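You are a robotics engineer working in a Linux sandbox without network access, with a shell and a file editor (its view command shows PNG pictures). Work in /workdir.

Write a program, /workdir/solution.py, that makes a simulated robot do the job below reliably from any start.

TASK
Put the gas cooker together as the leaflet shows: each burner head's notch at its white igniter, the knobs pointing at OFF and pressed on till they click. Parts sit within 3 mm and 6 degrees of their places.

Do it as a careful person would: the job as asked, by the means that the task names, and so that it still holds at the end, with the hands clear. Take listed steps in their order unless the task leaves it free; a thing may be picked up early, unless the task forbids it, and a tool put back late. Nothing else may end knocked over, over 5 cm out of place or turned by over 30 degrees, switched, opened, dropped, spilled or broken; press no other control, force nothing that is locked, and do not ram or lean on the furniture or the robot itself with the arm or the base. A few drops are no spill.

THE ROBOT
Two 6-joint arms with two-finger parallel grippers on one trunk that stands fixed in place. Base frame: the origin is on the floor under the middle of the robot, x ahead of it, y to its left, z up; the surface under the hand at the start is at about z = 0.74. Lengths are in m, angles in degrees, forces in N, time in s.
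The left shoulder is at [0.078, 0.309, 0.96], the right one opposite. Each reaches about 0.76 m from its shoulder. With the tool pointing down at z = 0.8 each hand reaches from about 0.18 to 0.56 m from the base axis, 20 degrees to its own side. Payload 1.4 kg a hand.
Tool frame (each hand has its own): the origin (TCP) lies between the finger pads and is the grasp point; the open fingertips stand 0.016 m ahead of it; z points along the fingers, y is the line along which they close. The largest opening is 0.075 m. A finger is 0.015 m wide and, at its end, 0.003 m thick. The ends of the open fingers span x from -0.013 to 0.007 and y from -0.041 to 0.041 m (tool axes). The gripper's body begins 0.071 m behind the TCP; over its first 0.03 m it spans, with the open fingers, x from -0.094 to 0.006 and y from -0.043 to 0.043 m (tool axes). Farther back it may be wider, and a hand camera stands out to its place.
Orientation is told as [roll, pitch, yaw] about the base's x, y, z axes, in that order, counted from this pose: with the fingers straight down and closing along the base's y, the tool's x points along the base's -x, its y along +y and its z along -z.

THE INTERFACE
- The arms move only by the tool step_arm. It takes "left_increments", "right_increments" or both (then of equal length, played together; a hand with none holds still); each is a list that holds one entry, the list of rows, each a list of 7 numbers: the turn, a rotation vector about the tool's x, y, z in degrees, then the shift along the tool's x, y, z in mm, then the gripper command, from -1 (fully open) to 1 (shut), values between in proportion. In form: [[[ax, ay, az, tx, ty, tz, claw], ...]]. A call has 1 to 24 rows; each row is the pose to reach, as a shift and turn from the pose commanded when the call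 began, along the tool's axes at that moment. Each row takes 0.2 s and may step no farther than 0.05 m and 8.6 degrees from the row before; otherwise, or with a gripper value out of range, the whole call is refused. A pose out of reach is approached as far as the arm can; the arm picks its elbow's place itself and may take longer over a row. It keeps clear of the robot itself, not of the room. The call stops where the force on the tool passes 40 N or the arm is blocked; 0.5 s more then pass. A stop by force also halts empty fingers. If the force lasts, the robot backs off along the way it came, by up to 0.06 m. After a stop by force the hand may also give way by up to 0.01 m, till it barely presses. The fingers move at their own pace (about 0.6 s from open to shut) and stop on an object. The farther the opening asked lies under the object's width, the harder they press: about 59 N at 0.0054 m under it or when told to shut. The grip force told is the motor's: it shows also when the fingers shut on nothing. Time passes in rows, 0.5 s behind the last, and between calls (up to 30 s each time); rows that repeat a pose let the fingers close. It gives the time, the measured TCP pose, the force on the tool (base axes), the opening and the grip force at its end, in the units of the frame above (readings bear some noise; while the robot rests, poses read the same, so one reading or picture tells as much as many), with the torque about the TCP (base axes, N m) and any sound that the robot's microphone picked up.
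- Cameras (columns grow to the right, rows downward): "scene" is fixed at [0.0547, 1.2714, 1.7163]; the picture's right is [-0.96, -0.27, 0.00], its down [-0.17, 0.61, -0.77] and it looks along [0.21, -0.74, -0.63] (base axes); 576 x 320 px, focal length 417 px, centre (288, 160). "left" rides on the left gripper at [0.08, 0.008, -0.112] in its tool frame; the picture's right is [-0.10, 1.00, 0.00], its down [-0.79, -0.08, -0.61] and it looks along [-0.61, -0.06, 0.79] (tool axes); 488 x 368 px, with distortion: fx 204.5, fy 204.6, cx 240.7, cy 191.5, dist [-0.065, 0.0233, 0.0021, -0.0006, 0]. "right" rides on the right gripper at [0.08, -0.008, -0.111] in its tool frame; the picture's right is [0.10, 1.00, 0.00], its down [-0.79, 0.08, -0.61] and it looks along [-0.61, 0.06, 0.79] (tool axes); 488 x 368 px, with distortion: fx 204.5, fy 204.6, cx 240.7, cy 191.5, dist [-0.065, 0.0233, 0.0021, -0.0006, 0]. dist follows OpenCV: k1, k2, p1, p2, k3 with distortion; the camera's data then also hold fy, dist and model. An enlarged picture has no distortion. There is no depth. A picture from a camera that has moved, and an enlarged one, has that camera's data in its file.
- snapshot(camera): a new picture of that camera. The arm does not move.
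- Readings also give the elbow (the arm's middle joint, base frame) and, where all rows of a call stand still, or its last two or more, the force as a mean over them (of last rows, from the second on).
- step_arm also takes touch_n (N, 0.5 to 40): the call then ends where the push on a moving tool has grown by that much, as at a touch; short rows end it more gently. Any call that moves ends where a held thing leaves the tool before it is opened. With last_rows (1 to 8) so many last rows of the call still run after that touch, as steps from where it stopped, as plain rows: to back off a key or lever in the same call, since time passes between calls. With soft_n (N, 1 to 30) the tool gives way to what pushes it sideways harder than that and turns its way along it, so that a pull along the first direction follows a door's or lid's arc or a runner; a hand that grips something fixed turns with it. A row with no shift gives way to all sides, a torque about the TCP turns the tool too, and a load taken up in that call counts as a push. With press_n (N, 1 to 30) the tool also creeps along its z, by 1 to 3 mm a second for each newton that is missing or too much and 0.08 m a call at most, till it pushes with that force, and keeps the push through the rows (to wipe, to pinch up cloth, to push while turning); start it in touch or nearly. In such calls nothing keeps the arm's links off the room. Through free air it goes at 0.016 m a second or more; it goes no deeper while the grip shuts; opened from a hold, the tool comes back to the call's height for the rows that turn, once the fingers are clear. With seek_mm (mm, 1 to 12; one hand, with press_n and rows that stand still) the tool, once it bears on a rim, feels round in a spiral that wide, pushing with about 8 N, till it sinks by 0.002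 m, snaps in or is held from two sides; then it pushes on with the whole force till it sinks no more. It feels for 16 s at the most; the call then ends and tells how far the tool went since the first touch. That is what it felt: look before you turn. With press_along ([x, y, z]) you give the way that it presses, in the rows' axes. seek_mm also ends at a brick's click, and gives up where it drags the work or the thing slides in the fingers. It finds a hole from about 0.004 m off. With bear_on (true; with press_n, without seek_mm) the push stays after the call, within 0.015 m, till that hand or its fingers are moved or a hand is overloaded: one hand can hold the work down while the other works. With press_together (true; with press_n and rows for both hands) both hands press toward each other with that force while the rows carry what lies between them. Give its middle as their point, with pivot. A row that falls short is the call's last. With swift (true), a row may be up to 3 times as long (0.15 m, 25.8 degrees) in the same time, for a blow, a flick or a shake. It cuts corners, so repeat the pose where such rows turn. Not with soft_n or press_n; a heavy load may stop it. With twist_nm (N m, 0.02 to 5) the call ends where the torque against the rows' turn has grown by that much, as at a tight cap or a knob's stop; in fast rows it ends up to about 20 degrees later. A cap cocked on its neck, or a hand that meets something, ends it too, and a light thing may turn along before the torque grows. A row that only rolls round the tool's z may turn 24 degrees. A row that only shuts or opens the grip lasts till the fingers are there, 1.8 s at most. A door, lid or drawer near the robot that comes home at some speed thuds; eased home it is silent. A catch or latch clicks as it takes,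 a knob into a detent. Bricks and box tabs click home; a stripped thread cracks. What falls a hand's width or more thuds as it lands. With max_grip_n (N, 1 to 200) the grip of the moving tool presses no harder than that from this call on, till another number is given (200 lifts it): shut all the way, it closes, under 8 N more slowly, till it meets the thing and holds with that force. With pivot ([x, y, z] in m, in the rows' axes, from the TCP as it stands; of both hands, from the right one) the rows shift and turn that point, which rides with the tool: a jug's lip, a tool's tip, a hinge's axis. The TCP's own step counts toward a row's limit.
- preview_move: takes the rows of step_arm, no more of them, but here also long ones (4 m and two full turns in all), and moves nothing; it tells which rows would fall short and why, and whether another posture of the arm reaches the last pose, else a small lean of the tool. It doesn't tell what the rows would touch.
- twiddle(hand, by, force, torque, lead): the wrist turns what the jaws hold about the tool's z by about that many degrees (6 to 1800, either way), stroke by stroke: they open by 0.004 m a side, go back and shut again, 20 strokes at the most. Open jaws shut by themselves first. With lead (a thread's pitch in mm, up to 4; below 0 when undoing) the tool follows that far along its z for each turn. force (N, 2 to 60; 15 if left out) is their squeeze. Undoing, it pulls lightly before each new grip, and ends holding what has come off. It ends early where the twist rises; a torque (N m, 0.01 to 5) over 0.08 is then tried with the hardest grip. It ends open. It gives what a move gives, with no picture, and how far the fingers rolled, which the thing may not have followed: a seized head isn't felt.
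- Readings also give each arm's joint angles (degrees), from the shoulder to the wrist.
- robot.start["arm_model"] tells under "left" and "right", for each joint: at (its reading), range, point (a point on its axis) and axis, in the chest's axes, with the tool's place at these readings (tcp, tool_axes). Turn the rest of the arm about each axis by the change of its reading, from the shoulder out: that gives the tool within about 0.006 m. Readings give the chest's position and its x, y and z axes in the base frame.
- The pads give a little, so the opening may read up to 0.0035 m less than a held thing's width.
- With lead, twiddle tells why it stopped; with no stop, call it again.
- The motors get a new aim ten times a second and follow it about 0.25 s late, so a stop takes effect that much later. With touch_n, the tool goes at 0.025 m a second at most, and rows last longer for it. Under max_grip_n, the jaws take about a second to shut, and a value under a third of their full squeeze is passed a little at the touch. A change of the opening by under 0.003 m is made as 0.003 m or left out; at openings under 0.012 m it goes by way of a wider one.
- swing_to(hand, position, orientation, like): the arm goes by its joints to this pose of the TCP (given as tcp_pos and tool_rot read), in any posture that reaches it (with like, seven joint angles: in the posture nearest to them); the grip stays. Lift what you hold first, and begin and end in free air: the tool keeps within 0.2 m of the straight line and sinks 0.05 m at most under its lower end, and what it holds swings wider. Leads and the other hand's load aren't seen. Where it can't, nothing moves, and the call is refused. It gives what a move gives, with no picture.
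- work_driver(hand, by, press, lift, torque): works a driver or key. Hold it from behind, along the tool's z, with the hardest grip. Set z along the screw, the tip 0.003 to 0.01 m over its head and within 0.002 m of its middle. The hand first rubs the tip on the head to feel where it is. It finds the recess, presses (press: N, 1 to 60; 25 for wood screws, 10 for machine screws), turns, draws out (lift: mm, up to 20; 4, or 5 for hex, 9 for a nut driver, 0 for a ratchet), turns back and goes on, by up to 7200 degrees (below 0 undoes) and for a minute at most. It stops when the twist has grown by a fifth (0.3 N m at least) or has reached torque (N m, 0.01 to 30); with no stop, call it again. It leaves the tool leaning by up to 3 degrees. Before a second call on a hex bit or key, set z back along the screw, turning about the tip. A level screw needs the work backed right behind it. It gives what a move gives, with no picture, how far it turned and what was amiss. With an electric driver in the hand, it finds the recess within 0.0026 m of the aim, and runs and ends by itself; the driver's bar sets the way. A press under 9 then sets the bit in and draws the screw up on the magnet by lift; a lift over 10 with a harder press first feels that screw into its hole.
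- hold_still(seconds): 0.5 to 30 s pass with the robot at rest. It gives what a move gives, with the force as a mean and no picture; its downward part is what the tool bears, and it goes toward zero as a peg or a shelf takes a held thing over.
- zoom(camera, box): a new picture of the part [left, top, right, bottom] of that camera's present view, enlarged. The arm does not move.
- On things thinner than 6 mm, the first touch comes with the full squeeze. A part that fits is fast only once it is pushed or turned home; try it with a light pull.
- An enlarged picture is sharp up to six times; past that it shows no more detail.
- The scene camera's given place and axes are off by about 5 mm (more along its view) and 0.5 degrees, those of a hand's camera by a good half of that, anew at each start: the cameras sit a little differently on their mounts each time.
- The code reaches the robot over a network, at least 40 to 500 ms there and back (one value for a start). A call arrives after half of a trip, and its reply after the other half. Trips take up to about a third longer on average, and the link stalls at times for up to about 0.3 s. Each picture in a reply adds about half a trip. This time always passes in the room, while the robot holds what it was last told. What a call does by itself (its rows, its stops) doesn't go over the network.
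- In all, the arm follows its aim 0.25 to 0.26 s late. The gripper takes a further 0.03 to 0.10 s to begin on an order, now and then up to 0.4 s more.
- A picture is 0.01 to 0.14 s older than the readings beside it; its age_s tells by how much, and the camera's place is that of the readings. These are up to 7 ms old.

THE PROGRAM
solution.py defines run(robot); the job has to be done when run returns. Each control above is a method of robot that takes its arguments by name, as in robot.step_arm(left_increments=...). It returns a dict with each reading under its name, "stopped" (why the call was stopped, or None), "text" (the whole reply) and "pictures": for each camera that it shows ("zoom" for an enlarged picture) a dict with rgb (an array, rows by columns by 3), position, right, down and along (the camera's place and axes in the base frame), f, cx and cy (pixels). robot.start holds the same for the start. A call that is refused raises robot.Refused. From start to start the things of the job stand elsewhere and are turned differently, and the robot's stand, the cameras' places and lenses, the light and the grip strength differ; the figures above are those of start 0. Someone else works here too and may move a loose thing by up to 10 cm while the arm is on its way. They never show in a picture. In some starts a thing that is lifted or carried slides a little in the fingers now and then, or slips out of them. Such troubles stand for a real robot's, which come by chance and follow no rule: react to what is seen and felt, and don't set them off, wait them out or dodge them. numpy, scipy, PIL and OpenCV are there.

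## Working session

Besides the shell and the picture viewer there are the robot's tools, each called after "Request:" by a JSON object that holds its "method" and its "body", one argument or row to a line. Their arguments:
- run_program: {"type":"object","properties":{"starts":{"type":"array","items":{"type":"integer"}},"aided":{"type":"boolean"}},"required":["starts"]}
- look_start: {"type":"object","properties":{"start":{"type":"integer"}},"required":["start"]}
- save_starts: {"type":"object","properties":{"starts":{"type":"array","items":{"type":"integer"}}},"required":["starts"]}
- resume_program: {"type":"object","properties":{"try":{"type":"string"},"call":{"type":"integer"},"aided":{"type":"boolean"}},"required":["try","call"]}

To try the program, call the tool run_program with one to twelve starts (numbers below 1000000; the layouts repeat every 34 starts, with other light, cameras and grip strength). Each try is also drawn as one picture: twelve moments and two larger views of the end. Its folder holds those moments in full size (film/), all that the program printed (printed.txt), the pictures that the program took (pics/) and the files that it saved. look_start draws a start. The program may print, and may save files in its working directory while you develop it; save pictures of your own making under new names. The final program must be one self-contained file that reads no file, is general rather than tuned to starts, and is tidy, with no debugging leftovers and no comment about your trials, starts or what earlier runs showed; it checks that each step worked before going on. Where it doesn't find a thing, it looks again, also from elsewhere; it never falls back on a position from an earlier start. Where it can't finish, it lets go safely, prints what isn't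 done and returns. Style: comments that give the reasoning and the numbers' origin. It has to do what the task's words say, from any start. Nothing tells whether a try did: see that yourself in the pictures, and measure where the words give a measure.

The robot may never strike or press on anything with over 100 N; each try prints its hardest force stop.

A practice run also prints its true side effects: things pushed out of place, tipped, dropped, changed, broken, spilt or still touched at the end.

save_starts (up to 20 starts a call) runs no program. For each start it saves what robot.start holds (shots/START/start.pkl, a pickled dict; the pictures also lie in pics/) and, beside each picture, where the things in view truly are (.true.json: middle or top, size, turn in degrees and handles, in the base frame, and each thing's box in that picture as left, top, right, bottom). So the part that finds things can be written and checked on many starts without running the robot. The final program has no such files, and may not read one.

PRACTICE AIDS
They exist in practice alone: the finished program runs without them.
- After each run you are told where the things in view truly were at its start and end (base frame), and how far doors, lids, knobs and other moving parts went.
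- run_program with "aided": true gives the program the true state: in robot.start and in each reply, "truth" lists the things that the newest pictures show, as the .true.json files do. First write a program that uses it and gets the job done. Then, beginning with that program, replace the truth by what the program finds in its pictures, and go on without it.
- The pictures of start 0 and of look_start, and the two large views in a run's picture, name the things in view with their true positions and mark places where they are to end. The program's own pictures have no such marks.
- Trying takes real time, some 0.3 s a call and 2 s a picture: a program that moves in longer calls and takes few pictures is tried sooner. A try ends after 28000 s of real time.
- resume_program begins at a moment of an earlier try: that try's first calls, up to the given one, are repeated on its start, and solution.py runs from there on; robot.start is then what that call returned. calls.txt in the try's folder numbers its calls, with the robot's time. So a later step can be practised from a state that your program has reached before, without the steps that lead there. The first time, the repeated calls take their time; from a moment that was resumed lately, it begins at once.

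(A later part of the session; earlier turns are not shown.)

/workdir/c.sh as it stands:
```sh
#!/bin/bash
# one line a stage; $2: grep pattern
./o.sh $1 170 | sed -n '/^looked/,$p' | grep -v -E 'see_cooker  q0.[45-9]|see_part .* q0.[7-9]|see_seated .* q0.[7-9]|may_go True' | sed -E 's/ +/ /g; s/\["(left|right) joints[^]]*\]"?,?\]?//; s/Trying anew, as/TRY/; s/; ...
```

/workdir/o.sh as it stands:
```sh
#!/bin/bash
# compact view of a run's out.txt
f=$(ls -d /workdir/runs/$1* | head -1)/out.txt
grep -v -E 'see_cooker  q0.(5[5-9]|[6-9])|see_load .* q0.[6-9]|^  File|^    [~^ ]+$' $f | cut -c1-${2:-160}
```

Request:
{"method": "run_program", "body": {
  "starts": [1,2,3,9,16,24,11,5,23,14,12,8],
  "aided": true
}}

```text
start 1: the program ran to its end; ended at 1018 s after 725 calls; force stops 0; side effects: none; picture: runs/029_start1/film.png
truly, at the start (base frame, m): gas cooker middle [0.469, 0.169, 0.786], turned -86.0 degrees; burner tray middle [0.433, 0.576, 0.747], turned -82.0 degrees; large burner head middle [0.267, -0.051, 0.753], turned -166.0 degrees; brass flame ring middle [0.277, 0.065, 0.747], turned -90.0 degrees; large burner cap middle [0.47, 0.442, 0.747], turned 85.0 degrees; pan support middle [0.647, 0.617, 0.77], turned 169.0 degrees; burner tray middle [0.349, -0.228, 0.747], turned 126.0 degrees; small burner head middle [0.272, 0.395, 0.753], turned 176.0 degrees; small burner cap middle [0.261, 0.139, 0.747], turned -87.0 degrees; pan support middle [0.549, -0.156, 0.77], turned 172.0 degrees; control knob middle [0.265, 0.202, 0.75], turned -85.0 degrees; control knob middle [0.247, 0.26, 0.75], turned 86.0 degrees
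truly, at the end (base frame, m): gas cooker middle [0.469, 0.169, 0.786], turned -86.0 degrees; burner tray middle [0.497, 0.285, 0.809], turned -128.0 degrees; large burner head middle [0.498, 0.285, 0.823], turned -86.0 degrees; brass flame ring middle [0.498, 0.284, 0.837], turned -15.0 degrees; large burner cap middle [0.498, 0.284, 0.846], turned -105.0 degrees; pan support middle [0.496, 0.286, 0.832], turned 94.0 degrees; burner tray middle [0.511, 0.08, 0.809], turned -117.0 degrees; small burner head middle [0.511, 0.08, 0.823], turned -86.0 degrees; small burner cap middle [0.511, 0.08, 0.837], turned -42.0 degrees; pan support middle [0.511, 0.079, 0.832], turned -176.0 degrees; control knob middle [0.382, 0.128, 0.816], turned -87.0 degrees; control knob middle [0.375, 0.219, 0.816], turned -86.0 degrees
The cooker is put together.
real 1650s

start 2: the program ran to its end; ended at 741 s after 569 calls; force stops 0; side effects: none; picture: runs/029_start2/film.png
truly, at the start (base frame, m): gas cooker middle [0.559, 0.215, 0.786], turned -91.0 degrees; burner tray middle [0.386, 0.592, 0.747], turned 164.0 degrees; large burner head middle [0.31, -0.032, 0.753], turned 10.0 degrees; brass flame ring middle [0.325, 0.053, 0.747], turned 177.0 degrees; large burner cap middle [0.366, 0.431, 0.747], turned 173.0 degrees; pan support middle [0.596, 0.623, 0.77], turned 95.0 degrees; burner tray middle [0.449, -0.191, 0.747], turned -144.0 degrees; small burner head middle [0.335, 0.324, 0.753], turned 102.0 degrees; small burner cap middle [0.354, 0.132, 0.747], turned -100.0 degrees; pan support middle [0.674, -0.151, 0.77], turned 50.0 degrees; control knob middle [0.348, 0.202, 0.75], turned 95.0 degrees; control knob middle [0.374,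 0.259, 0.75], turned 179.0 degrees
truly, at the end (base frame, m): gas cooker middle [0.559, 0.215, 0.786], turned -91.0 degrees; burner tray middle [0.597, 0.327, 0.809], turned 132.0 degrees; large burner head middle [0.597, 0.327, 0.823], turned -92.0 degrees; brass flame ring middle [0.597, 0.327, 0.837], turned -145.0 degrees; large burner cap middle [0.597, 0.327, 0.846], turned 121.0 degrees; pan support middle [0.595, 0.326, 0.832], turned 88.0 degrees; burner tray middle [0.592, 0.123, 0.809], turned -124.0 degrees; small burner head middle [0.593, 0.123, 0.823], turned -92.0 degrees; small burner cap middle [0.594, 0.123, 0.837], turned -91.0 degrees; pan support middle [0.593, 0.122, 0.832], turned 89.0 degrees; control knob middle [0.468, 0.182, 0.816], turned -91.0 degrees; control knob middle [0.47, 0.274, 0.816], turned -91.0 degrees
The cooker is put together.
real 1328s

start 3: the program ran to its end; ended at 895 s after 510 calls; force stops 0; side effects: none; picture: runs/029_start3/film.png
truly, at the start (base frame, m): gas cooker middle [0.594, 0.104, 0.786], turned -90.0 degrees; burner tray middle [0.412, 0.508, 0.747], turned -174.0 degrees; large burner head middle [0.56, -0.171, 0.753], turned -3.0 degrees; brass flame ring middle [0.416, -0.051, 0.747], turned 7.0 degrees; large burner cap middle [0.388, 0.242, 0.747], turned -85.0 degrees; pan support middle [0.623, 0.478, 0.77], turned 46.0 degrees; burner tray middle [0.395, -0.37, 0.747], turned -4.0 degrees; small burner head middle [0.366, 0.366, 0.753], turned -74.0 degrees; small burner cap middle [0.409, 0.033, 0.747], turned -91.0 degrees; pan support middle [0.575, -0.391, 0.77], turned -13.0 degrees; control knob middle [0.411, 0.099, 0.75], turned -115.0 degrees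; control knob middle [0.404, 0.173, 0.75], turned 92.0 degrees
truly, at the end (base frame, m): gas cooker middle [0.594, 0.104, 0.786], turned -90.0 degrees; burner tray middle [0.629, 0.217, 0.809], turned 139.0 degrees; large burner head middle [0.629, 0.217, 0.823], turned -90.0 degrees; brass flame ring middle [0.629, 0.217, 0.837], turned 38.0 degrees; large burner cap middle [0.629, 0.217, 0.846], turned -83.0 degrees; pan support middle [0.623, 0.478, 0.77], turned 46.0 degrees; burner tray middle [0.63, 0.013, 0.809], turned 23.0 degrees; small burner head middle [0.631, 0.013, 0.823], turned -90.0 degrees; small burner cap middle [0.409, 0.033, 0.747], turned -91.0 degrees; pan support middle [0.575, -0.391, 0.77], turned -13.0 degrees; control knob middle [0.411, 0.099, 0.75], turned -115.0 degrees; control knob middle [0.404, 0.173, 0.75], turned 92.0 degrees
Trying anew, as out of reach.
Stopped, as neither hand can get at the large head.
Not put on: large head, flame ring, large cap, small cap, pan support, pan support, knob, knob
real 1475s

start 9: the program ran to its end; ended at 1217 s after 812 calls; force stops 0; side effects: none; picture: runs/029_start9/film.png
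truly, at the start (base frame, m): gas cooker middle [0.493, 0.131, 0.786], turned -90.0 degrees; burner tray middle [0.338, 0.596, 0.747], turned 105.0 degrees; large burner head middle [0.309, -0.016, 0.753], turned -128.0 degrees; brass flame ring middle [0.39, -0.147, 0.747], turned -91.0 degrees; large burner cap middle [0.442, 0.437, 0.747], turned -158.0 degrees; pan support middle [0.609, 0.488, 0.77], turned 158.0 degrees; burner tray middle [0.365, -0.29, 0.747], turned 35.0 degrees; small burner head middle [0.257, 0.349, 0.753], turned 121.0 degrees; small burner cap middle [0.257, 0.075, 0.747], turned -86.0 degrees; pan support middle [0.632, -0.249, 0.77], turned -162.0 degrees; control knob middle [0.309, 0.151, 0.75], turned -140.0 degrees; control knob middle [0.282, 0.28, 0.75], turned -17.0 degrees
truly, at the end (base frame, m): gas cooker middle [0.493, 0.131, 0.786], turned -90.0 degrees; burner tray middle [0.529, 0.244, 0.809], turned 35.0 degrees; large burner head middle [0.529, 0.244, 0.823], turned -92.0 degrees; brass flame ring middle [0.53, 0.244, 0.837], turned -42.0 degrees; large burner cap middle [0.529, 0.245, 0.846], turned 112.0 degrees; pan support middle [0.529, 0.245, 0.832], turned 90.0 degrees; burner tray middle [0.528, 0.039, 0.809], turned 155.0 degrees; small burner head middle [0.529, 0.04, 0.823], turned -91.0 degrees; small burner cap middle [0.529, 0.04, 0.837], turned 13.0 degrees; pan support middle [0.528, 0.038, 0.832], turned -90.0 degrees; control knob middle [0.403, 0.189, 0.816], turned -91.0 degrees; control knob middle [0.346, 0.048, 0.752], turned -106.0 degrees
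Trying anew, as out of reach.
Stopped, as neither hand can get at the knob.
Not put on: knob
real 1816s

start 16: the program ran to its end; ended at 840 s after 643 calls; force stops 0; side effects: none; picture: runs/029_start16/film.png
truly, at the start (base frame, m): gas cooker middle [0.595, 0.13, 0.786], turned -91.0 degrees; burner tray middle [0.466, 0.63, 0.747], turned -76.0 degrees; large burner head middle [0.38, -0.092, 0.753], turned -14.0 degrees; brass flame ring middle [0.399, 0.0, 0.747], turned -105.0 degrees; large burner cap middle [0.564, 0.398, 0.747], turned -176.0 degrees; pan support middle [0.667, 0.551, 0.77], turned 30.0 degrees; burner tray middle [0.491, -0.311, 0.747], turned -106.0 degrees; small burner head middle [0.422, 0.44, 0.753], turned 117.0 degrees; small burner cap middle [0.417, 0.131, 0.747], turned -89.0 degrees; pan support middle [0.685, -0.266, 0.77], turned -73.0 degrees; control knob middle [0.351, 0.131, 0.75], turned 133.0 degrees; control knob middle [0.391, 0.206, 0.75], turned -94.0 degrees
truly, at the end (base frame, m): gas cooker middle [0.595, 0.13, 0.786], turned -91.0 degrees; burner tray middle [0.632, 0.242, 0.809], turned -118.0 degrees; large burner head middle [0.633, 0.242, 0.823], turned -91.0 degrees; brass flame ring middle [0.632, 0.242, 0.837], turned -77.0 degrees; large burner cap middle [0.633, 0.242, 0.852], turned 118.0 degrees; pan support middle [0.667, 0.551, 0.77], turned 30.0 degrees; burner tray middle [0.629, 0.038, 0.809], turned -68.0 degrees; small burner head middle [0.63, 0.038, 0.823], turned -91.0 degrees; small burner cap middle [0.417, 0.131, 0.747], turned -89.0 degrees; pan support middle [0.685, -0.266, 0.77], turned -73.0 degrees; control knob middle [0.351, 0.131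, 0.75], turned 133.0 degrees; control knob middle [0.391, 0.206, 0.75], turned -94.0 degrees
Trying anew, as the large cap is not on its seat.
Trying anew, as the large cap is not on its seat.
Trying anew, as the large cap is not on its seat.
Stopped, as a step fails again and again.
Not put on: large cap, small cap, pan support, pan support, knob, knob
real 1334s

start 24: the program ran to its end; ended at 373 s after 233 calls; force stops 0; side effects: none; picture: runs/029_start24/film.png
truly, at the start (base frame, m): gas cooker middle [0.544, 0.281, 0.786], turned -86.0 degrees; burner tray middle [0.416, 0.665, 0.747], turned -9.0 degrees; large burner head middle [0.53, -0.026, 0.753], turned 110.0 degrees; brass flame ring middle [0.315, 0.128, 0.747], turned -92.0 degrees; large burner cap middle [0.331, 0.407, 0.747], turned -91.0 degrees; pan support middle [0.713, 0.682, 0.77], turned -95.0 degrees; burner tray middle [0.4, -0.144, 0.747], turned 85.0 degrees; small burner head middle [0.353, 0.522, 0.753], turned 13.0 degrees; small burner cap middle [0.305, 0.017, 0.747], turned -139.0 degrees; pan support middle [0.601, -0.198, 0.77], turned 80.0 degrees; control knob middle [0.326, 0.249, 0.75], turned 111.0 degrees; control knob middle [0.335, 0.312, 0.75], turned -71.0 degrees
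truly, at the end (base frame, m): gas cooker middle [0.544, 0.281, 0.786], turned -86.0 degrees; burner tray middle [0.572, 0.396, 0.809], turned -42.0 degrees; large burner head middle [0.573, 0.396, 0.823], turned -86.0 degrees; brass flame ring middle [0.315, 0.128, 0.747], turned -92.0 degrees; large burner cap middle [0.331, 0.407, 0.747], turned -91.0 degrees; pan support middle [0.713, 0.682, 0.77], turned -95.0 degrees; burner tray middle [0.585, 0.192, 0.809], turned 90.0 degrees; small burner head middle [0.613, 0.234, 0.826], turned -2.0 degrees; small burner cap middle [0.305, 0.017, 0.747], turned -139.0 degrees; pan support middle [0.601, -0.198, 0.77], turned 80.0 degrees; control knob middle [0.326, 0.249, 0.75], turned 111.0 degrees; control knob middle [0.335, 0.312, 0.75], turned -71.0 degrees
Stopped, as neither hand can get at the small head.
Not put on: small head, flame ring, large cap, small cap, pan support, pan support, knob, knob
real 544s

start 11: the program ran to its end; ended at 558 s after 440 calls; force stops 0; side effects: none; picture: runs/029_start11/film.png
truly, at the start (base frame, m): gas cooker middle [0.616, 0.179, 0.786], turned 99.0 degrees; burner tray middle [0.421, 0.673, 0.747], turned -67.0 degrees; large burner head middle [0.384, -0.037, 0.753], turned -177.0 degrees; brass flame ring middle [0.388, 0.077, 0.747], turned -105.0 degrees; large burner cap middle [0.388, 0.419, 0.747], turned -165.0 degrees; pan support middle [0.642, 0.621, 0.77], turned -36.0 degrees; burner tray middle [0.44, -0.207, 0.747], turned 57.0 degrees; small burner head middle [0.373, 0.504, 0.753], turned 173.0 degrees; small burner cap middle [0.357, 0.177, 0.747], turned -99.0 degrees; pan support middle [0.694, -0.171, 0.77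], turned -2.0 degrees; control knob middle [0.398, 0.254, 0.75], turned 36.0 degrees; control knob middle [0.375, 0.325, 0.75], turned 37.0 degrees
truly, at the end (base frame, m): gas cooker middle [0.616, 0.179, 0.786], turned 99.0 degrees; burner tray middle [0.566, 0.264, 0.809], turned -119.0 degrees; large burner head middle [0.597, 0.062, 0.823], turned 98.0 degrees; brass flame ring middle [0.597, 0.062, 0.837], turned -97.0 degrees; large burner cap middle [0.596, 0.062, 0.846], turned 151.0 degrees; pan support middle [0.564, 0.264, 0.832], turned -81.0 degrees; burner tray middle [0.598, 0.062, 0.809], turned 94.0 degrees; small burner head middle [0.566, 0.264, 0.823], turned 99.0 degrees; small burner cap middle [0.566, 0.264, 0.837], turned -80.0 degrees; pan support middle [0.597, 0.061, 0.832], turned 9.0 degrees; control knob middle [0.714, 0.137, 0.816], turned 99.0 degrees; control knob middle [0.7, 0.228, 0.816], turned 99.0 degrees
The cooker is put together.
real 1195s

start 5: the program ran to its end; ended at 589 s after 457 calls; force stops 0; side effects: none; picture: runs/029_start5/film.png
truly, at the start (base frame, m): gas cooker middle [0.539, 0.224, 0.786], turned 92.0 degrees; burner tray middle [0.342, 0.565, 0.747], turned 26.0 degrees; large burner head middle [0.264, -0.104, 0.753], turned 168.0 degrees; brass flame ring middle [0.373, -0.057, 0.747], turned -38.0 degrees; large burner cap middle [0.28, 0.307, 0.747], turned -82.0 degrees; pan support middle [0.56, 0.559, 0.77], turned 33.0 degrees; burner tray middle [0.396, -0.316, 0.747], turned -154.0 degrees; small burner head middle [0.273, 0.39, 0.753], turned -69.0 degrees; small burner cap middle [0.27, 0.067, 0.747], turned -47.0 degrees; pan support middle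 [0.584, -0.131, 0.77], turned 92.0 degrees; control knob middle [0.295, 0.155, 0.75], turned -167.0 degrees; control knob middle [0.364, 0.231, 0.75], turned 178.0 degrees
truly, at the end (base frame, m): gas cooker middle [0.539, 0.224, 0.786], turned 92.0 degrees; burner tray middle [0.499, 0.313, 0.809], turned -13.0 degrees; large burner head middle [0.507, 0.11, 0.823], turned 92.0 degrees; brass flame ring middle [0.507, 0.11, 0.837], turned -6.0 degrees; large burner cap middle [0.507, 0.11, 0.846], turned -151.0 degrees; pan support middle [0.498, 0.313, 0.832], turned 92.0 degrees; burner tray middle [0.507, 0.109, 0.809], turned -112.0 degrees; small burner head middle [0.499, 0.314, 0.823], turned 92.0 degrees; small burner cap middle [0.499, 0.314, 0.837], turned -55.0 degrees; pan support middle [0.506, 0.108, 0.832], turned 92.0 degrees; control knob middle [0.631, 0.171, 0.816], turned 92.0 degrees; control knob middle [0.627, 0.263, 0.816], turned 92.0 degrees
The cooker is put together.
real 1125s

start 23: the program ran to its end; ended at 653 s after 544 calls; force stops 1, the hardest at 40 N; side effects: none; picture: runs/029_start23/film.png
truly, at the start (base frame, m): gas cooker middle [0.432, 0.121, 0.786], turned -86.0 degrees; burner tray middle [0.375, 0.485, 0.747], turned -24.0 degrees; large burner head middle [0.238, -0.085, 0.753], turned -26.0 degrees; brass flame ring middle [0.431, -0.218, 0.747], turned -46.0 degrees; large burner cap middle [0.238, 0.265, 0.747], turned -83.0 degrees; pan support middle [0.59, 0.509, 0.77], turned -60.0 degrees; burner tray middle [0.293, -0.257, 0.747], turned -85.0 degrees; small burner head middle [0.207, 0.371, 0.753], turned -36.0 degrees; small burner cap middle [0.239, 0.023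, 0.747], turned -177.0 degrees; pan support middle [0.474, -0.371, 0.77], turned -18.0 degrees; control knob middle [0.25, 0.145, 0.75], turned -128.0 degrees; control knob middle [0.186, 0.183, 0.75], turned 121.0 degrees
truly, at the end (base frame, m): gas cooker middle [0.432, 0.121, 0.786], turned -86.0 degrees; burner tray middle [0.459, 0.236, 0.809], turned -55.0 degrees; large burner head middle [0.46, 0.236, 0.823], turned -85.0 degrees; brass flame ring middle [0.46, 0.236, 0.837], turned -11.0 degrees; large burner cap middle [0.461, 0.237, 0.846], turned -67.0 degrees; pan support middle [0.459, 0.237, 0.832], turned -86.0 degrees; burner tray middle [0.475, 0.032, 0.809], turned 42.0 degrees; small burner head middle [0.475, 0.033, 0.823], turned -85.0 degrees; small burner cap middle [0.475, 0.033, 0.837], turned -133.0 degrees; pan support middle [0.475, 0.031, 0.832], turned 5.0 degrees; control knob middle [0.345, 0.079, 0.816], turned -85.0 degrees; control knob middle [0.338, 0.171, 0.816], turned -85.0 degrees
Trying anew, as a move ended early: stopped in row 2 (left hand): the force on the tool passed its limit at 40
Trying anew, as a move ended early: stopped in row 2 (left hand): the held thing left the tool; the commanded 
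The cooker is put together.
real 1390s

start 14: the program ran to its end; ended at 668 s after 474 calls; force stops 0; side effects: none; picture: runs/029_start14/film.png
truly, at the start (base frame, m): gas cooker middle [0.613, 0.128, 0.786], turned -92.0 degrees; burner tray middle [0.448, 0.606, 0.747], turned -165.0 degrees; large burner head middle [0.423, -0.07, 0.753], turned -112.0 degrees; brass flame ring middle [0.357, 0.021, 0.747], turned -92.0 degrees; large burner cap middle [0.417, 0.309, 0.747], turned -95.0 degrees; pan support middle [0.68, 0.603, 0.77], turned -134.0 degrees; burner tray middle [0.416, -0.281, 0.747], turned 50.0 degrees; small burner head middle [0.522, 0.454, 0.753], turned 108.0 degrees; small burner cap middle [0.433, 0.063, 0.747], turned -68.0 degrees; pan support middle [0.625, -0.291, 0.77], turned -110.0 degrees; control knob middle [0.378, 0.144, 0.75], turned -86.0 degrees; control knob middle [0.43, 0.155, 0.75], turned -92.0 degrees
truly, at the end (base frame, m): gas cooker middle [0.613, 0.128, 0.786], turned -92.0 degrees; burner tray middle [0.652, 0.24, 0.809], turned 152.0 degrees; large burner head middle [0.653, 0.24, 0.823], turned -92.0 degrees; brass flame ring middle [0.653, 0.239, 0.837], turned -59.0 degrees; large burner cap middle [0.653, 0.239, 0.846], turned -100.0 degrees; pan support middle [0.651, 0.241, 0.832], turned 178.0 degrees; burner tray middle [0.645, 0.036, 0.809], turned 76.0 degrees; small burner head middle [0.646, 0.036, 0.823], turned -92.0 degrees; small burner cap middle [0.646, 0.036, 0.837], turned -59.0 degrees; pan support middle [0.644, 0.034, 0.832], turned -92.0 degrees; control knob middle [0.521, 0.096, 0.816], turned -92.0 degrees; control knob middle [0.525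, 0.188, 0.816], turned -93.0 degrees
The cooker is put together.
real 1255s

start 12: the program ran to its end; ended at 1040 s after 913 calls; force stops 0; side effects: none; picture: runs/029_start12/film.png
truly, at the start (base frame, m): gas cooker middle [0.425, 0.282, 0.786], turned 88.0 degrees; burner tray middle [0.26, 0.655, 0.747], turned 16.0 degrees; large burner head middle [0.226, 0.023, 0.753], turned -3.0 degrees; brass flame ring middle [0.209, 0.116, 0.747], turned -88.0 degrees; large burner cap middle [0.23, 0.402, 0.747], turned -96.0 degrees; pan support middle [0.44, 0.61, 0.77], turned -175.0 degrees; burner tray middle [0.312, -0.182, 0.747], turned -115.0 degrees; small burner head middle [0.214, 0.518, 0.753], turned -57.0 degrees; small burner cap middle [0.23, 0.185, 0.747], turned -88.0 degrees; pan support middle [0.563, -0.062, 0.77], turned -3.0 degrees; control knob middle [0.215, 0.25, 0.75], turned -116.0 degrees; control knob middle [0.244, 0.324, 0.75], turned -50.0 degrees; cooker leaflet middle [0.707, 0.246, 0.873], turned -87.0 degrees
truly, at the end (base frame, m): gas cooker middle [0.425, 0.282, 0.786], turned 88.0 degrees; burner tray middle [0.391, 0.374, 0.809], turned -33.0 degrees; large burner head middle [0.385, 0.17, 0.823], turned 92.0 degrees; brass flame ring middle [0.385, 0.169, 0.837], turned 61.0 degrees; large burner cap middle [0.384, 0.169, 0.846], turned 24.0 degrees; pan support middle [0.389, 0.374, 0.832], turned 178.0 degrees; burner tray middle [0.384, 0.17, 0.809], turned 23.0 degrees; small burner head middle [0.391, 0.374, 0.823], turned 88.0 degrees; small burner cap middle [0.391, 0.375, 0.837], turned 30.0 degrees; pan support middle [0.384, 0.171, 0.832], turned -2.0 degrees; control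 knob middle [0.513, 0.222, 0.816], turned 88.0 degrees; control knob middle [0.516, 0.314, 0.816], turned 89.0 degrees
Trying anew, as the large cap is not on its seat.
Trying anew, as the cooker is not seen clearly.
Trying anew, as the pan support does not go on.
Trying anew, as a move ended early: out of reach.
The cooker is put together.
real 2266s

start 8: the program ran to its end; ended at 193 s after 137 calls; force stops 0; side effects: none; picture: runs/029_start8/film.png
truly, at the start (base frame, m): gas cooker middle [0.444, 0.1, 0.786], turned 96.0 degrees; burner tray middle [0.357, 0.627, 0.747], turned 168.0 degrees; large burner head middle [0.186, -0.036, 0.753], turned -88.0 degrees; brass flame ring middle [0.233, 0.049, 0.747], turned 5.0 degrees; large burner cap middle [0.24, 0.466, 0.747], turned 26.0 degrees; pan support middle [0.605, 0.665, 0.77], turned 84.0 degrees; burner tray middle [0.229, -0.25, 0.747], turned 83.0 degrees; small burner head middle [0.349, 0.431, 0.753], turned -37.0 degrees; small burner cap middle [0.231, 0.134, 0.747], turned -82.0 degrees; pan support middle [0.43, -0.263, 0.77], turned -127.0 degrees; control knob middle [0.225, 0.201, 0.75], turned -75.0 degrees; control knob middle [0.231, 0.305, 0.75], turned 103.0 degrees
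truly, at the end (base frame, m): gas cooker middle [0.444, 0.1, 0.786], turned 96.0 degrees; burner tray middle [0.399, 0.188, 0.809], turned 85.0 degrees; large burner head middle [0.186, -0.036, 0.753], turned -88.0 degrees; brass flame ring middle [0.233, 0.049, 0.747], turned 5.0 degrees; large burner cap middle [0.24, 0.466, 0.747], turned 26.0 degrees; pan support middle [0.605, 0.665, 0.77], turned 84.0 degrees; burner tray middle [0.225, -0.253, 0.747], turned 83.0 degrees; small burner head middle [0.349, 0.431, 0.753], turned -37.0 degrees; small burner cap middle [0.231, 0.134, 0.747], turned -82.0 degrees; pan support middle [0.43, -0.263, 0.77], turned -127.0 degrees; control knob middle [0.225, 0.201, 0.75], turned -75.0 degrees; control knob middle [0.231, 0.305, 0.75], turned 103.0 degrees
Trying anew, as out of reach.
Trying anew, as out of reach.
Trying anew, as out of reach.
Stopped, as a step fails again and again.
Not put on: tray, small head, large head, flame ring, small cap, large cap, pan support, pan support, knob, kn
real 341s
```

```bash
cd /workdir; ./c.sh 029_start8 . 700 | head -12; echo; ./c.sh 029_start12 . 1300 | tail -n +7 | head -20
```

```text
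looked t=94
tray left cost 0.3 lean 42 span 4 from [0.341, 0.637, 0.74] t=94 102_see_part tray q0.06 k0.00 [-6.7 1.6 0.2|0.1 -1.7 0.0] NOT THERE 
tile left [0.33 0.63 0.74] tray:0.57@0.27,0.62,0.74 1 cpu 12 TRUE ['tray [0.289, 0.615, 0.747] t0', 'tray [0.229, -0.25, 0.747] t0'] id tray [0.27 0.62 0.74] 130 tray:0.97/0.00/t1 129 tray:0.97/0.00/t1 128 tray:0.97/0.00/t1 -> tray [0.273, 0.623, 0.747] tilt 0
tray left cost 0.3 lean 42 span 4 from [0.273, 0.623, 0.74] t=107 at [-0.3 -1.4 -0.1|0.3 -0.0 0.1] held [-0.5 0.1 0.5|-0.3 -0.5 0.1] width 3.6 [-2.5 -0.0 41.7|0.5 0.2 0.2] [0.2 0.6 10.5|1.2 -0.5 1.0] [-0.3 -0.2 2.7|-0.3 0.4 -0.7] press 1.5 [0.2 -0.2 0.2|-0.0 -0.6 -0.1] SEATED tray [0.2 0.7 0.0|-0.3 0.1 -0.0]
tray right cost 0.4 lean 42 span 4 from [0.233, -0.249, 0.74] t=150 at [0.2 -1.0 0.5|0.1 -0.3 -0.3] held [-0.1 0.8 -1.0|0.9 -0.1 -0.4] width 4.6 TRY out of reach. TRY out of reach. TRY out of reach. TRY out of reach. TRY out of reach. TRY out of reach. TRY out of reach. TRY out of reach. TRY out of reach. TRY out of reach. TRY out of reach. TRY out of reach. TRY out of reach. TRY out of reach. TRY out of reach. TRY out of reach.
Stopped, as a step fails again and again. release tray [0.232, -0.247, 0.74] tilt 1 lean 42 Not put on: tray, small head, large head, flame ring, small cap, large cap, pan support, pan support, knob, knob real 341s

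flame ring left cost 4.0 lean 11 span 57 from [0.21, 0.108, 0.739] tilt 1 t=210 at [1.8 0.7 -6.8|-0.4 -0.0 -0.2] !! 222.3 stopped in row 2 (left hand): the held thing left the tool TRY stopped in row 2 (left hand): the held thing left the tool release flame ring [0.2, 0.113, 0.742] tilt 1 lean 13 
tile left [0.2 0.11 0.74] flame_ring:0.47@0.22,0.13,0.74 flame_ring:0.13@0.21,0.23,0.74 2 cpu 3 TRUE ['flame ring [0.222, 0.135, 0.747] t0'] id flame ring [0.22 0.13 0.74] 169 flame_ring:0.92/0.00/t0 176 flame_ring:0.91/0.00/t1 170 large_cap:0.77/0.00/t0 -> flame ring [0.223, 0.131, 0.747] tilt 0
flame ring left cost 9.8 lean 12 span 57 from [0.223, 0.131, 0.74] t=226 lag [ 0.47 2.21 0.6 -2.09 -0.55 0.85] q [-52.6 30.4 121.2 40.4 -5.1 20.1] lag [ 0.47 2.21 0.6 -2.09 -0.45 0.85] q [-52.6 30.4 121.2 40.4 -5.2 20.1] lag [ 0.47 2.21 0.6 -2.09 0.01 0.75] q [-52.6 30.4 121.2 40.4 -5.1 20.2] at [0.4 -0.5 -8.4|-0.0 -0.2 -0.1] lag [ 0.27 1.61 0.6 -2.59 -1.19 0.55] q [-52.4 31. 121.2 40.9 -3.9 20.4] release flame ring [0.215, 0.134, 0.739] tilt 2 lean 13 lag [ 0.97 1.51 0.5 -3.49 -0.99 0.15] q [-53.1 31.1 121.3 41.8 -4.1 20.8] TRY the fingers missed the flame ring.
flame ring left cost 10.5 lean 14 span 57 from [0.215, 0.134, 0.739] tilt 2 t=244 lag [ 0.12 1.26 0.87 -2.45 -0.19 -0.01] q [-31.9 26.3 126.3 38.1 6.6 -38. ] lag [ 0.29 3.4 1.14 -5.27 -0.34 -0.09] q [-31.8 26.8 126.1 38. 6.2 -37.9] lag [ 0.29 3.3 1.14 -5.27 0.48 -0.44] q [-31.8 26.9 126.1 38. 6.5 -38. ] lag [ 0.29 3.3 1.14 -5.27 -0.44 -0.09] q [-31.8 26.9 126.1 38. 6.3 -37.9] at [6.5 3.4 -13.2|-0.9 0.8 -0.0] lag [ 0.59 2.9 0.84 -1.97 -3.24 -0.29] q [-32.1 27.3 126.4 34.7 9.1 -37.7] release flame ring [0.235, 0.12, 0.737] tilt 4 lean 13 lag [-1.01 3.5 0.44 -7.07 -0.14 -0.29] q [-30.5 26.7 126.8 39.8 6. -37.7] TRY the fingers missed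 the flame ring.
flame ring left cost 2.6 lean 4 span 57 from [0.235, 0.12, 0.737] tilt 4 t=260 at [0.2 0.2 -1.0|-0.1 0.0 0.2] held [-0.0 -0.3 -1.0|-1.0 0.5 0.2] width 56.6 189_see_cooker q0.34 k0.25 [0.6 -0.6 -0.6|-0.1 0.3 0.0] [0.3 -1.1 32.4|-0.1 -0.9 -0.5] 191_see_cooker q0.37 k0.00 [-1.6 1.9 -1.5|0.1 0.4 0.1] 192_see_cooker q0.35 k0.00 [-1.0 -1.8 0.9|0.3 0.3 3.1] 193_see_cooker q0.23 k0.00 [0.7 -0.8 -0.7|-0.0 0.4 -0.0] [-0.0 1.1 11.0|0.1 0.1 0.0] 195_see_cooker q0.33 k0.00 [-3.2 -12.2 -1.9|0.0 -0.5 0.7] 196_see_cooker q0.35 k0.00 [-2.4 -6.1 1.6|0.2 0.2 3.0] TRY the cooker is not seen clearly. release flame ring [0.279, 0.551, 0.74] lean 1
flame ring left cost 1.1 lean 0 span 57 from [0.28, 0.55, 0.74] t=292 at [0.3 -0.8 -0.3|-0.0 0.1 -0.2] held [0.0 -1.2 0.9|-0.6 -0.6 -0.2] width 57.0 204_see_cooker q0.35 k0.38 [0.4 -0.4 0.1|-0.1 0.4 -0.0] [-2.8 -1.9 33.0|-0.2 0.1 0.2] 207_see_cooker q0.34 k0.00 [-1.7 -1.3 1.9|0.4 0.2 5.6] 208_see_cooker q0.25 k0.00 [0.2 -0.1 -0.1|-0.2 0.2 -0.1] [-0.1 -0.7 12.2|-0.2 0.0 -0.2] 210_see_cooker q0.29 k0.00 [-3.7 -12.6 -3.0|0.1 -0.1 0.0] TRY the cooker is not seen clearly. release flame ring [0.278, 0.61, 0.741] lean 1
flame ring left cost 1.1 lean 0 span 57 from [0.28, 0.61, 0.74] t=323 at [-0.2 0.6 -0.1|-0.0 -0.2 -0.2] held [0.2 -0.5 0.5|-0.8 -0.8 -0.2] width 57.0 217_see_cooker q0.37 k0.00 [-0.9 0.8 -2.0|-0.1 0.3 -0.1] 218_see_cooker q0.34 k0.00 [-1.3 -0.0 2.0|0.3 0.0 5.8] 219_see_cooker q0.31 k0.00 [-0.1 0.2 0.2|0.0 0.1 0.0] [-3.7 -5.0 34.6|-0.6 0.3 0.1] 221_see_cooker q0.34 k0.00 [-0.6 0.5 -0.8|0.0 0.2 0.1] 222_see_cooker q0.35 k0.00 [1.7 9.1 -2.0|0.1 -0.2 12.2] TRY the cooker is not seen clearly. release flame ring [0.279, 0.609, 0.741] lean 1
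flame ring left cost 1.1 lean 0 span 57 from [0.28, 0.61, 0.74] t=351 at [-1.8 -0.1 -0.7|0.2 -0.3 -0.3] held [0.6 1.7 -0.4|-0.4 -0.8 -0.3] width 57.0 229_see_cooker q0.36 k0.53 [0.9 -0.1 -0.7|-0.4 -0.2 -0.1] [0.4 -0.1 33.8|0.5 0.1 0.2] 233_see_cooker q0.37 k0.35 [0.2 -0.3 -0.6|0.4 0.0 0.1] [7.2 5.4 11.1|-1.5 0.3 -2.7] 237_see_cooker q0.36 k0.38 [0.3 -0.0 0.1|0.0 0.2 -0.0] [-7.9 -7.4 13.6|0.6 0.4 2.5] 241_see_cooker q0.28 k0.30 [0.9 -0.2 -1.0|-0.1 -0.2 -0.1] [2.2 -0.1 8.1|0.3 -0.3 0.1] 245_see_cooker q0.37 k0.32 [0.1 -0.2 -0.2|0.4 -0.0 0.2] [8.5 6.3 5.1|-1.0 0.1 -3.3] 249_see_cooker q0.36 k0.40 [0.2 -0.0 0.1|-0.0 0.1 -0.0] [-7.7 -7.4 6.5|0.9 -0.2 3.2] rub 253_see_cooker q0.36 k0.34 [0.3 -0.2 -0.3|0.3 0.1 0.1] [7.2 6.6 -0.6|-0.8 -0.2 -2.7] 256_see_cooker q0.38 k0.17 [0.5 -0.1 -0.8|0.6 0.1 0.1] SEATED flame ring [8.2 8.7 -0.4|-1.0 0.0 -0.0] TRY the flame ring is not on its seat.
flame ring left cost 1.3 lean 25 span 57 from [0.374, 0.171, 0.83] tilt 1 ASIDE t=390 at [0.0 0.3 0.9|-0.1 0.1 -0.3] held [-0.2 -0.3 0.7|-0.2 0.1 -0.3] width 56.2 release flame ring [0.341, -0.01, 0.741] lean 24
flame ring left cost 1.1 lean 0 span 57 from [0.34, -0.01, 0.74] t=409 at [1.2 0.1 -0.3|0.0 0.2 -0.0] held [-0.3 -0.4 0.5|-0.0 1.0 -0.0] width 57.0 267_see_cooker q0.36 k0.00 [2.9 15.2 -0.5|0.1 -0.1 15.1] 268_see_cooker q0.32 k0.00 [-0.2 -0.4 1.1|-0.1 -0.3 -0.3] [-4.0 12.7 34.6|-0.7 0.2 -0.6] 270_see_cooker q0.37 k0.00 [-4.0 -10.9 -2.3|0.2 -0.3 0.9] 271_see_cooker q0.34 k0.00 [-5.3 -3.4 -4.8|0.4 0.2 3.4] 272_see_cooker q0.32 k0.00 [0.1 0.2 1.0|0.0 -0.2 -0.0] [-0.6 -1.4 15.3|-0.7 -0.1 -0.4] 274_see_cooker q0.34 k0.00 [-0.5 0.5 -2.1|-0.1 0.4 0.0] 275_see_cooker q0.36 k0.00 [2.3 15.6 -1.6|0.0 -0.2 15.0] TRY the cooker is not seen clearly. release flame ring [0.339, -0.008, 0.741] lean 1
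flame ring left cost 1.2 lean 0 span 57 from [0.34, -0.01, 0.74] t=436 at [0.4 0.7 -0.5|-0.1 0.0 -0.1] held [-0.1 -0.1 -0.3|0.0 0.8 -0.1] width 57.0 283_see_cooker q0.36 k0.00 [0.4 0.3 0.3|-0.3 -0.1 0.1] [-0.5 -3.0 33.1|-0.3 -0.0 0.0] 286_see_cooker q0.39 k0.00 [-2.2 -6.3 -0.3|0.1 0.1 3.2] 287_see_cooker q0.30 k0.00 [0.3 0.0 0.2|-0.3 0.0 -0.1] [-0.7 -0.2 14.6|-0.1 0.4 0.5] 289_see_cooker q0.37 k0.00 [-6.2 -12.5 -2.6|0.3 -0.3 0.4] 290_see_cooker q0.37 k0.00 [-6.1 -12.4 -2.9|0.3 -0.2 0.4] 291_see_cooker q0.30 k0.00 [0.5 1.0 -0.1|0.4 0.1 0.1] [13.2 1.4 4.7|0.3 0.8 -0.9] rub 295_see_cooker q0.33 k0.00 [0.3 0.4 -0.2|0.1 0.0 -0.1] [10.0 0.3 -0.2|-0.4 -2.4 -3.2] 296_see_cooker q0.36 k0.00 [-1.0 1.2 -1.3|0.2 0.1 -0.1] 298_see_cooker q0.22 k0.00 [0.3 -0.1 -0.1|0.3 0.2 0.1] SEATED flame ring [-1.0 0.1 0.0|-0.2 0.0 -0.0]
small cap left cost 0.9 lean 0 span 46 from [0.234, 0.185, 0.74] t=466 at [1.7 -0.7 -0.2|0.3 0.3 -0.0] held [0.0 -0.6 -0.2|-0.7 0.3 -0.0] width 45.5 [2.6 -0.6 29.6|-0.5 -0.3 -0.2] [2.1 1.7 12.4|0.1 -0.3 0.3] [1.0 -0.3 9.3|-0.1 0.1 -0.2] [0.8 -0.2 0.2|0.5 0.1 0.2] SEATED small cap [0.8 -0.3 0.0|0.2 0.1 0.0]
large cap left cost 1.9 lean 0 span 58 from [0.233, 0.402, 0.74] t=497 at [0.9 1.1 0.2|-0.0 0.0 -0.1] held [0.7 2.1 1.3|0.5 0.4 -0.1] width 57.7 324_see_cooker q0.36 k0.00 [0.4 -0.7 -0.5|-0.1 0.2 0.1] [0.3 -0.2 29.9|0.1 -0.0 0.2] 326_see_cooker q0.39 k0.00 [-1.3 0.7 -1.4|0.2 0.2 0.3] 327_see_cooker q0.36 k0.00 [-0.2 -3.3 0.2|0.3 0.2 3.1] 328_see_cooker q0.32 k0.00 [0.5 -0.7 -0.7|-0.1 0.3 0.0] [0.4 0.6 11.7|0.0 -0.1 0.1] 330_see_cooker q0.31 k0.00 [-2.8 -13.1 -2.4|0.0 -0.4 0.7] 331_see_cooker q0.36 k0.00 [-0.4 -2.4 1.4|0.3 0.2 3.1] TRY the cooker is not seen clearly. release large cap [0.28, 0.611, 0.742] lean 1
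large cap left cost 0.8 lean 0 span 58 from [0.28, 0.61, 0.74] t=529 at [0.3 0.4 -0.5|0.1 -0.3 -0.3] held [0.3 1.3 -0.2|0.7 0.9 -0.3] width 57.7 339_see_cooker q0.31 k0.00 [0.6 -0.4 -0.6|-0.1 0.2 -0.1] [-2.6 0.1 27.4|0.0 0.2 0.3] 343_see_cooker q0.28 k0.00 [0.4 -0.2 -0.1|-0.1 0.3 -0.1] [-0.3 1.3 14.3|0.5 -0.1 -0.1] 345_see_cooker q0.38 k0.00 [-2.3 0.9 -1.0|0.2 0.3 0.2] 347_see_cooker q0.25 k0.00 [0.4 -0.3 -0.2|-0.2 0.4 -0.1] [0.1 1.2 2.1|-0.1 0.1 0.1] 350_see_cooker q0.37 k0.00 [0.0 -0.5 -0.3|0.6 0.1 0.2] SEATED large cap [-6.2 -8.8 -1.2|0.9 0.0 0.0] TRY the large cap is not on its seat.
large cap left cost 1.4 lean 1 span 58 from [0.375, 0.171, 0.839] tilt 1 ASIDE t=554 at [0.9 0.2 1.7|0.1 0.3 -0.2] held [0.6 0.4 1.8|0.2 -0.2 -0.2] width 57.7 release large cap [0.34, -0.01, 0.742] lean 0
large cap left cost 0.8 lean 0 span 58 from [0.34, -0.01, 0.74] t=572 at [-0.0 -0.7 0.2|0.2 0.1 0.2] held [-0.8 -0.3 0.2|-0.3 -0.5 0.2] width 57.3 360_see_cooker q0.39 k0.00 [-0.6 0.7 -1.4|0.3 0.3 0.2] 361_see_cooker q0.39 k0.00 [-0.6 0.7 -1.6|0.2 0.4 0.1] 362_see_cooker q0.31 k0.00 [-0.1 0.2 -0.1|-0.1 0.1 -0.1] [-1.3 0.9 30.4|0.4 0.3 -0.1] 364_see_cooker q0.37 k0.00 [-0.2 0.7 -1.2|0.2 0.2 0.2] 365_see_cooker q0.35 k0.00 [-0.2 -2.0 -2.9|0.3 -0.1 6.2] 366_see_cooker q0.27 k0.00 [-0.0 0.2 -0.1|-0.2 0.1 -0.1] [-0.6 0.2 12.5|0.3 0.0 0.1] 368_see_cooker q0.34 k0.00 [-0.7 1.0 -1.4|0.2 0.2 0.2] 369_see_cooker q0.35 k0.00 [-4.5 -13.5 -2.5|0.3 -0.5 -0.1] TRY the cooker is not seen clearly. release large cap [0.341, -0.011, 0.742] lean 0
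large cap left cost 0.8 lean 0 span 58 from [0.34, -0.01, 0.74] t=601 at [0.4 0.2 -0.4|0.2 -0.0 -0.1] held [1.4 0.3 1.1|-0.2 -0.7 -0.1] width 57.7 376_see_cooker q0.38 k0.00 [0.8 -0.2 -0.6|-0.4 -0.2 -0.0] [2.1 2.9 32.6|0.4 -0.1 -0.1] 380_see_cooker q0.39 k0.00 [0.1 0.0 -1.0|0.7 -0.2 0.1] [-8.3 6.6 8.7|-0.4 -1.7 -2.9] 383_see_cooker q0.39 k0.00 [0.3 -0.1 0.0|-0.1 0.0 0.1] [10.9 -5.2 10.7|0.1 1.1 2.8] 387_see_cooker q0.31 k0.00 [0.9 -0.4 -1.0|-0.2 -0.2 -0.1] [-1.1 1.5 9.0|0.2 0.1 0.4] 391_see_cooker q0.38 k0.00 [0.1 0.0 -0.6|0.5 -0.1 0.1] [-10.2 5.5 4.6|0.3 -0.8 -3.2] 395_see_cooker q0.38 k0.00 [0.2 0.0 -0.5|0.4 -0.1 0.1] [-6.0 2.7 2.6|0.4 1.1 0.1] press 4 399_see_cooker q0.35 k0.00 [0.5 0.6 -0.6|0.6 -0.2 0.2] [-9.3 4.8 -1.7|0.5 0.2 -0.4] 402_see_cooker q0.34 k0.00 [0.2 0.2 -0.2|0.4 0.0 0.0] SEATED large cap [-10.2 4.3 -0.3|0.1 -0.8 -0.0] TRY the large cap is not on its seat.
large cap left cost 1.1 lean 1 span 58 from [0.375, 0.17, 0.84] tilt 1 ASIDE t=638 at [0.7 -1.0 0.4|0.1 0.0 -0.3] held [-0.7 1.7 -1.3|0.1 0.2 -0.3] width 57.3 release large cap [0.338, -0.009, 0.742] tilt 1 lean 0
large cap left cost 0.8 lean 0 span 58 from [0.34, -0.01, 0.74] t=658 at [0.7 -0.5 -0.2|0.0 0.0 -0.1] held [0.0 -0.3 -0.2|-0.5 0.5 -0.1] width 57.3 413_see_cooker q0.39 k0.00 [1.5 7.7 -2.4|0.0 -0.2 12.0] 414_see_cooker q0.32 k0.00 [-0.2 -0.5 0.7|-0.2 -0.1 -0.3] [-12.4 6.9 35.1|-0.2 -0.1 -0.7] 416_see_cooker q0.33 k0.00 [0.5 -0.4 -1.2|0.2 0.2 0.2] 417_see_cooker q0.33 k0.00 [1.6 5.1 2.6|0.4 0.2 9.1] TRY the cooker is not seen clearly. release large cap [0.338, -0.01, 0.742] lean 1
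large cap left cost 0.8 lean 0 span 58 from [0.338, -0.01, 0.74] t=684 at [0.8 0.5 -0.9|0.2 0.1 -0.2] held [-0.1 -0.6 -1.1|-0.4 0.6 -0.2] width 57.3 425_see_cooker q0.36 k0.00 [0.4 0.3 0.8|-0.2 -0.0 0.2] [2.0 -3.4 31.0|-0.1 -0.1 -0.4] 429_see_cooker q0.33 k0.00 [0.5 -0.3 0.1|-0.4 -0.3 0.1] [0.4 -1.3 14.0|-0.2 0.1 0.2] 431_see_cooker q0.37 k0.00 [-2.2 -2.8 -0.8|-0.0 0.0 1.4] 433_see_cooker q0.31 k0.00 [0.4 0.2 -0.7|0.4 -0.0 0.0] [9.0 9.0 -1.3|-0.9 0.4 -3.4] 436_see_cooker q0.23 k0.00 [0.4 -0.1 -0.3|0.0 -0.0 -0.0] SEATED large cap [-0.5 0.2 0.0|0.2 0.2 -0.0]
```

```bash
cd /workdir && cat mont.py | head -20; python mont.py tmp/m.png 3 1.3 runs/029_start12/ov/{189,191,195,204,233,253}_*.png; ./c.sh 029_start12 . 900 | sed -n 2,6p
```

```text
import sys, cv2, numpy as np
def mont(files, out, cols=3, scale=1.0, label=True):
    ims=[]
    for f in files:
        im=cv2.imread(f) if isinstance(f,str) else f
        if scale!=1: im=cv2.resize(im,None,fx=scale,fy=scale,interpolation=cv2.INTER_CUBIC if scale>1 else cv2.INTER_AREA)
        im=im.copy()
        if label and isinstance(f,str): cv2.putText(im,f.split('/')[-1][:-4],(3,12),cv2.FONT_HERSHEY_SIMPLEX,0.45,(0,255,255),1)
        ims.append(im)
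    h=max(i.shape[0] for i in ims); w=max(i.shape[1] for i in ims)
    rows=(len(ims)+cols-1)//cols
    M=np.zeros((rows*h,cols*w,3),np.uint8)
    for k,im in enumerate(ims):
        r,c=divmod(k,cols); M[r*h:r*h+im.shape[0],c*w:c*w+im.shape[1]]=im
    cv2.imwrite(out,M)
if __name__=='__main__':
    mont(sys.argv[4:],sys.argv[1],int(sys.argv[2]),float(sys.argv[3]))
tray left cost 0.3 lean 42 span 4 from [0.26, 0.654, 0.74] t=61 at [-0.3 -1.6 0.0|0.3 -0.0 0.3] held [-1.4 0.7 -1.2|-1.2 -0.5 0.2] width 4.1 [-4.7 -4.6 46.9|-1.0 0.7 -0.4] [-0.3 1.5 8.2|1.3 -0.1 0.4] [-0.7 0.9 11.8|0.1 -0.2 0.3] [0.3 3.0 2.3|0.9 -0.0 -0.1] SEATED tray [-0.4 -0.3 0.0|0.1 -0.1 -0.0]
tray right cost 0.6 lean 42 span 4 from [0.308, -0.184, 0.74] t=91 at [1.0 0.9 -0.0|-0.2 -0.1 -0.4] held [0.4 2.1 -0.3|0.0 0.6 -0.3] width 4.4 [-3.5 0.8 41.8|1.1 0.6 0.2] [-1.6 -1.6 11.4|0.4 0.0 -0.1] [-2.2 -1.2 8.9|0.3 0.0 -0.4] [0.7 -0.8 10.0|-0.3 0.0 0.1] [1.3 -0.5 2.4|-0.2 -0.1 0.1] SEATED tray [0.3 0.5 0.0|-0.1 -0.2 -0.0]
small head left cost 0.6 lean 12 span 45 from [0.213, 0.516, 0.74] t=125 at [0.5 0.3 0.1|-0.2 0.0 -0.1] held [-0.6 -0.4 0.1|-0.6 1.0 -0.0] width 44.8 [-2.0 -0.6 39.3|-0.2 -0.4 0.5] [-0.8 0.2 19.0|-0.0 -0.0 -0.2] [-0.1 0.6 6.4|0.3 -0.0 0.1] press 4 [-0.5 -0.1 0.4|0.1 -0.0 0.0] SEATED small head [-0.6 -0.2 0.0|0.1 -0.0 -0.0]
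large head left cost 0.1 lean 12 span 57 from [0.229, 0.019, 0.74] t=166 at [0.6 -0.5 0.4|0.2 0.4 -0.1] held [0.0 -0.3 1.1|-0.8 0.2 -0.2] width 57.0 [1.4 -3.9 40.1|-0.4 0.1 -0.1] [-1.2 -1.0 21.4|-0.5 0.2 -0.3] [-0.4 1.1 15.9|0.1 0.0 0.3] [0.5 0.3 9.0|-0.2 -0.1 -0.0] press 4 [0.5 -0.8 0.5|-0.1 -0.2 -0.5] SEATED large head [0.3 -0.8 0.0|-0.0 0.0 -0.4]
flame ring left cost 3.3 lean 12 span 57 from [0.213, 0.111, 0.74] t=198 lag [-0.41 2.12 0.53 -2.28 -0.23 0.1 ] q [-38.2 26.6 128.5 33.9 7.6 -44.2] lag [-0.41 2.02 0.35 -2.78 -0.7 -0.68] q [-38.2 26.7 128.1 34.4 7.5 -44.3] lag [-0.41 2.02 0.83 -2.78 -0.7 -0.68] q [-38.2 26.7 128.2 34.4 7.5 -44.3] at [2.4 1.6 -7.4|-0.2 0.4 -0.0] release flame ring [0.21, 0.108, 0.739] tilt 1 lean 12 lag [-1.51 2.72 0.53 -6.88 1.7 0.52] q [-37.1 26. 128.5 38.5 5.1 -45.5] TRY the fingers missed the flame ring.
```

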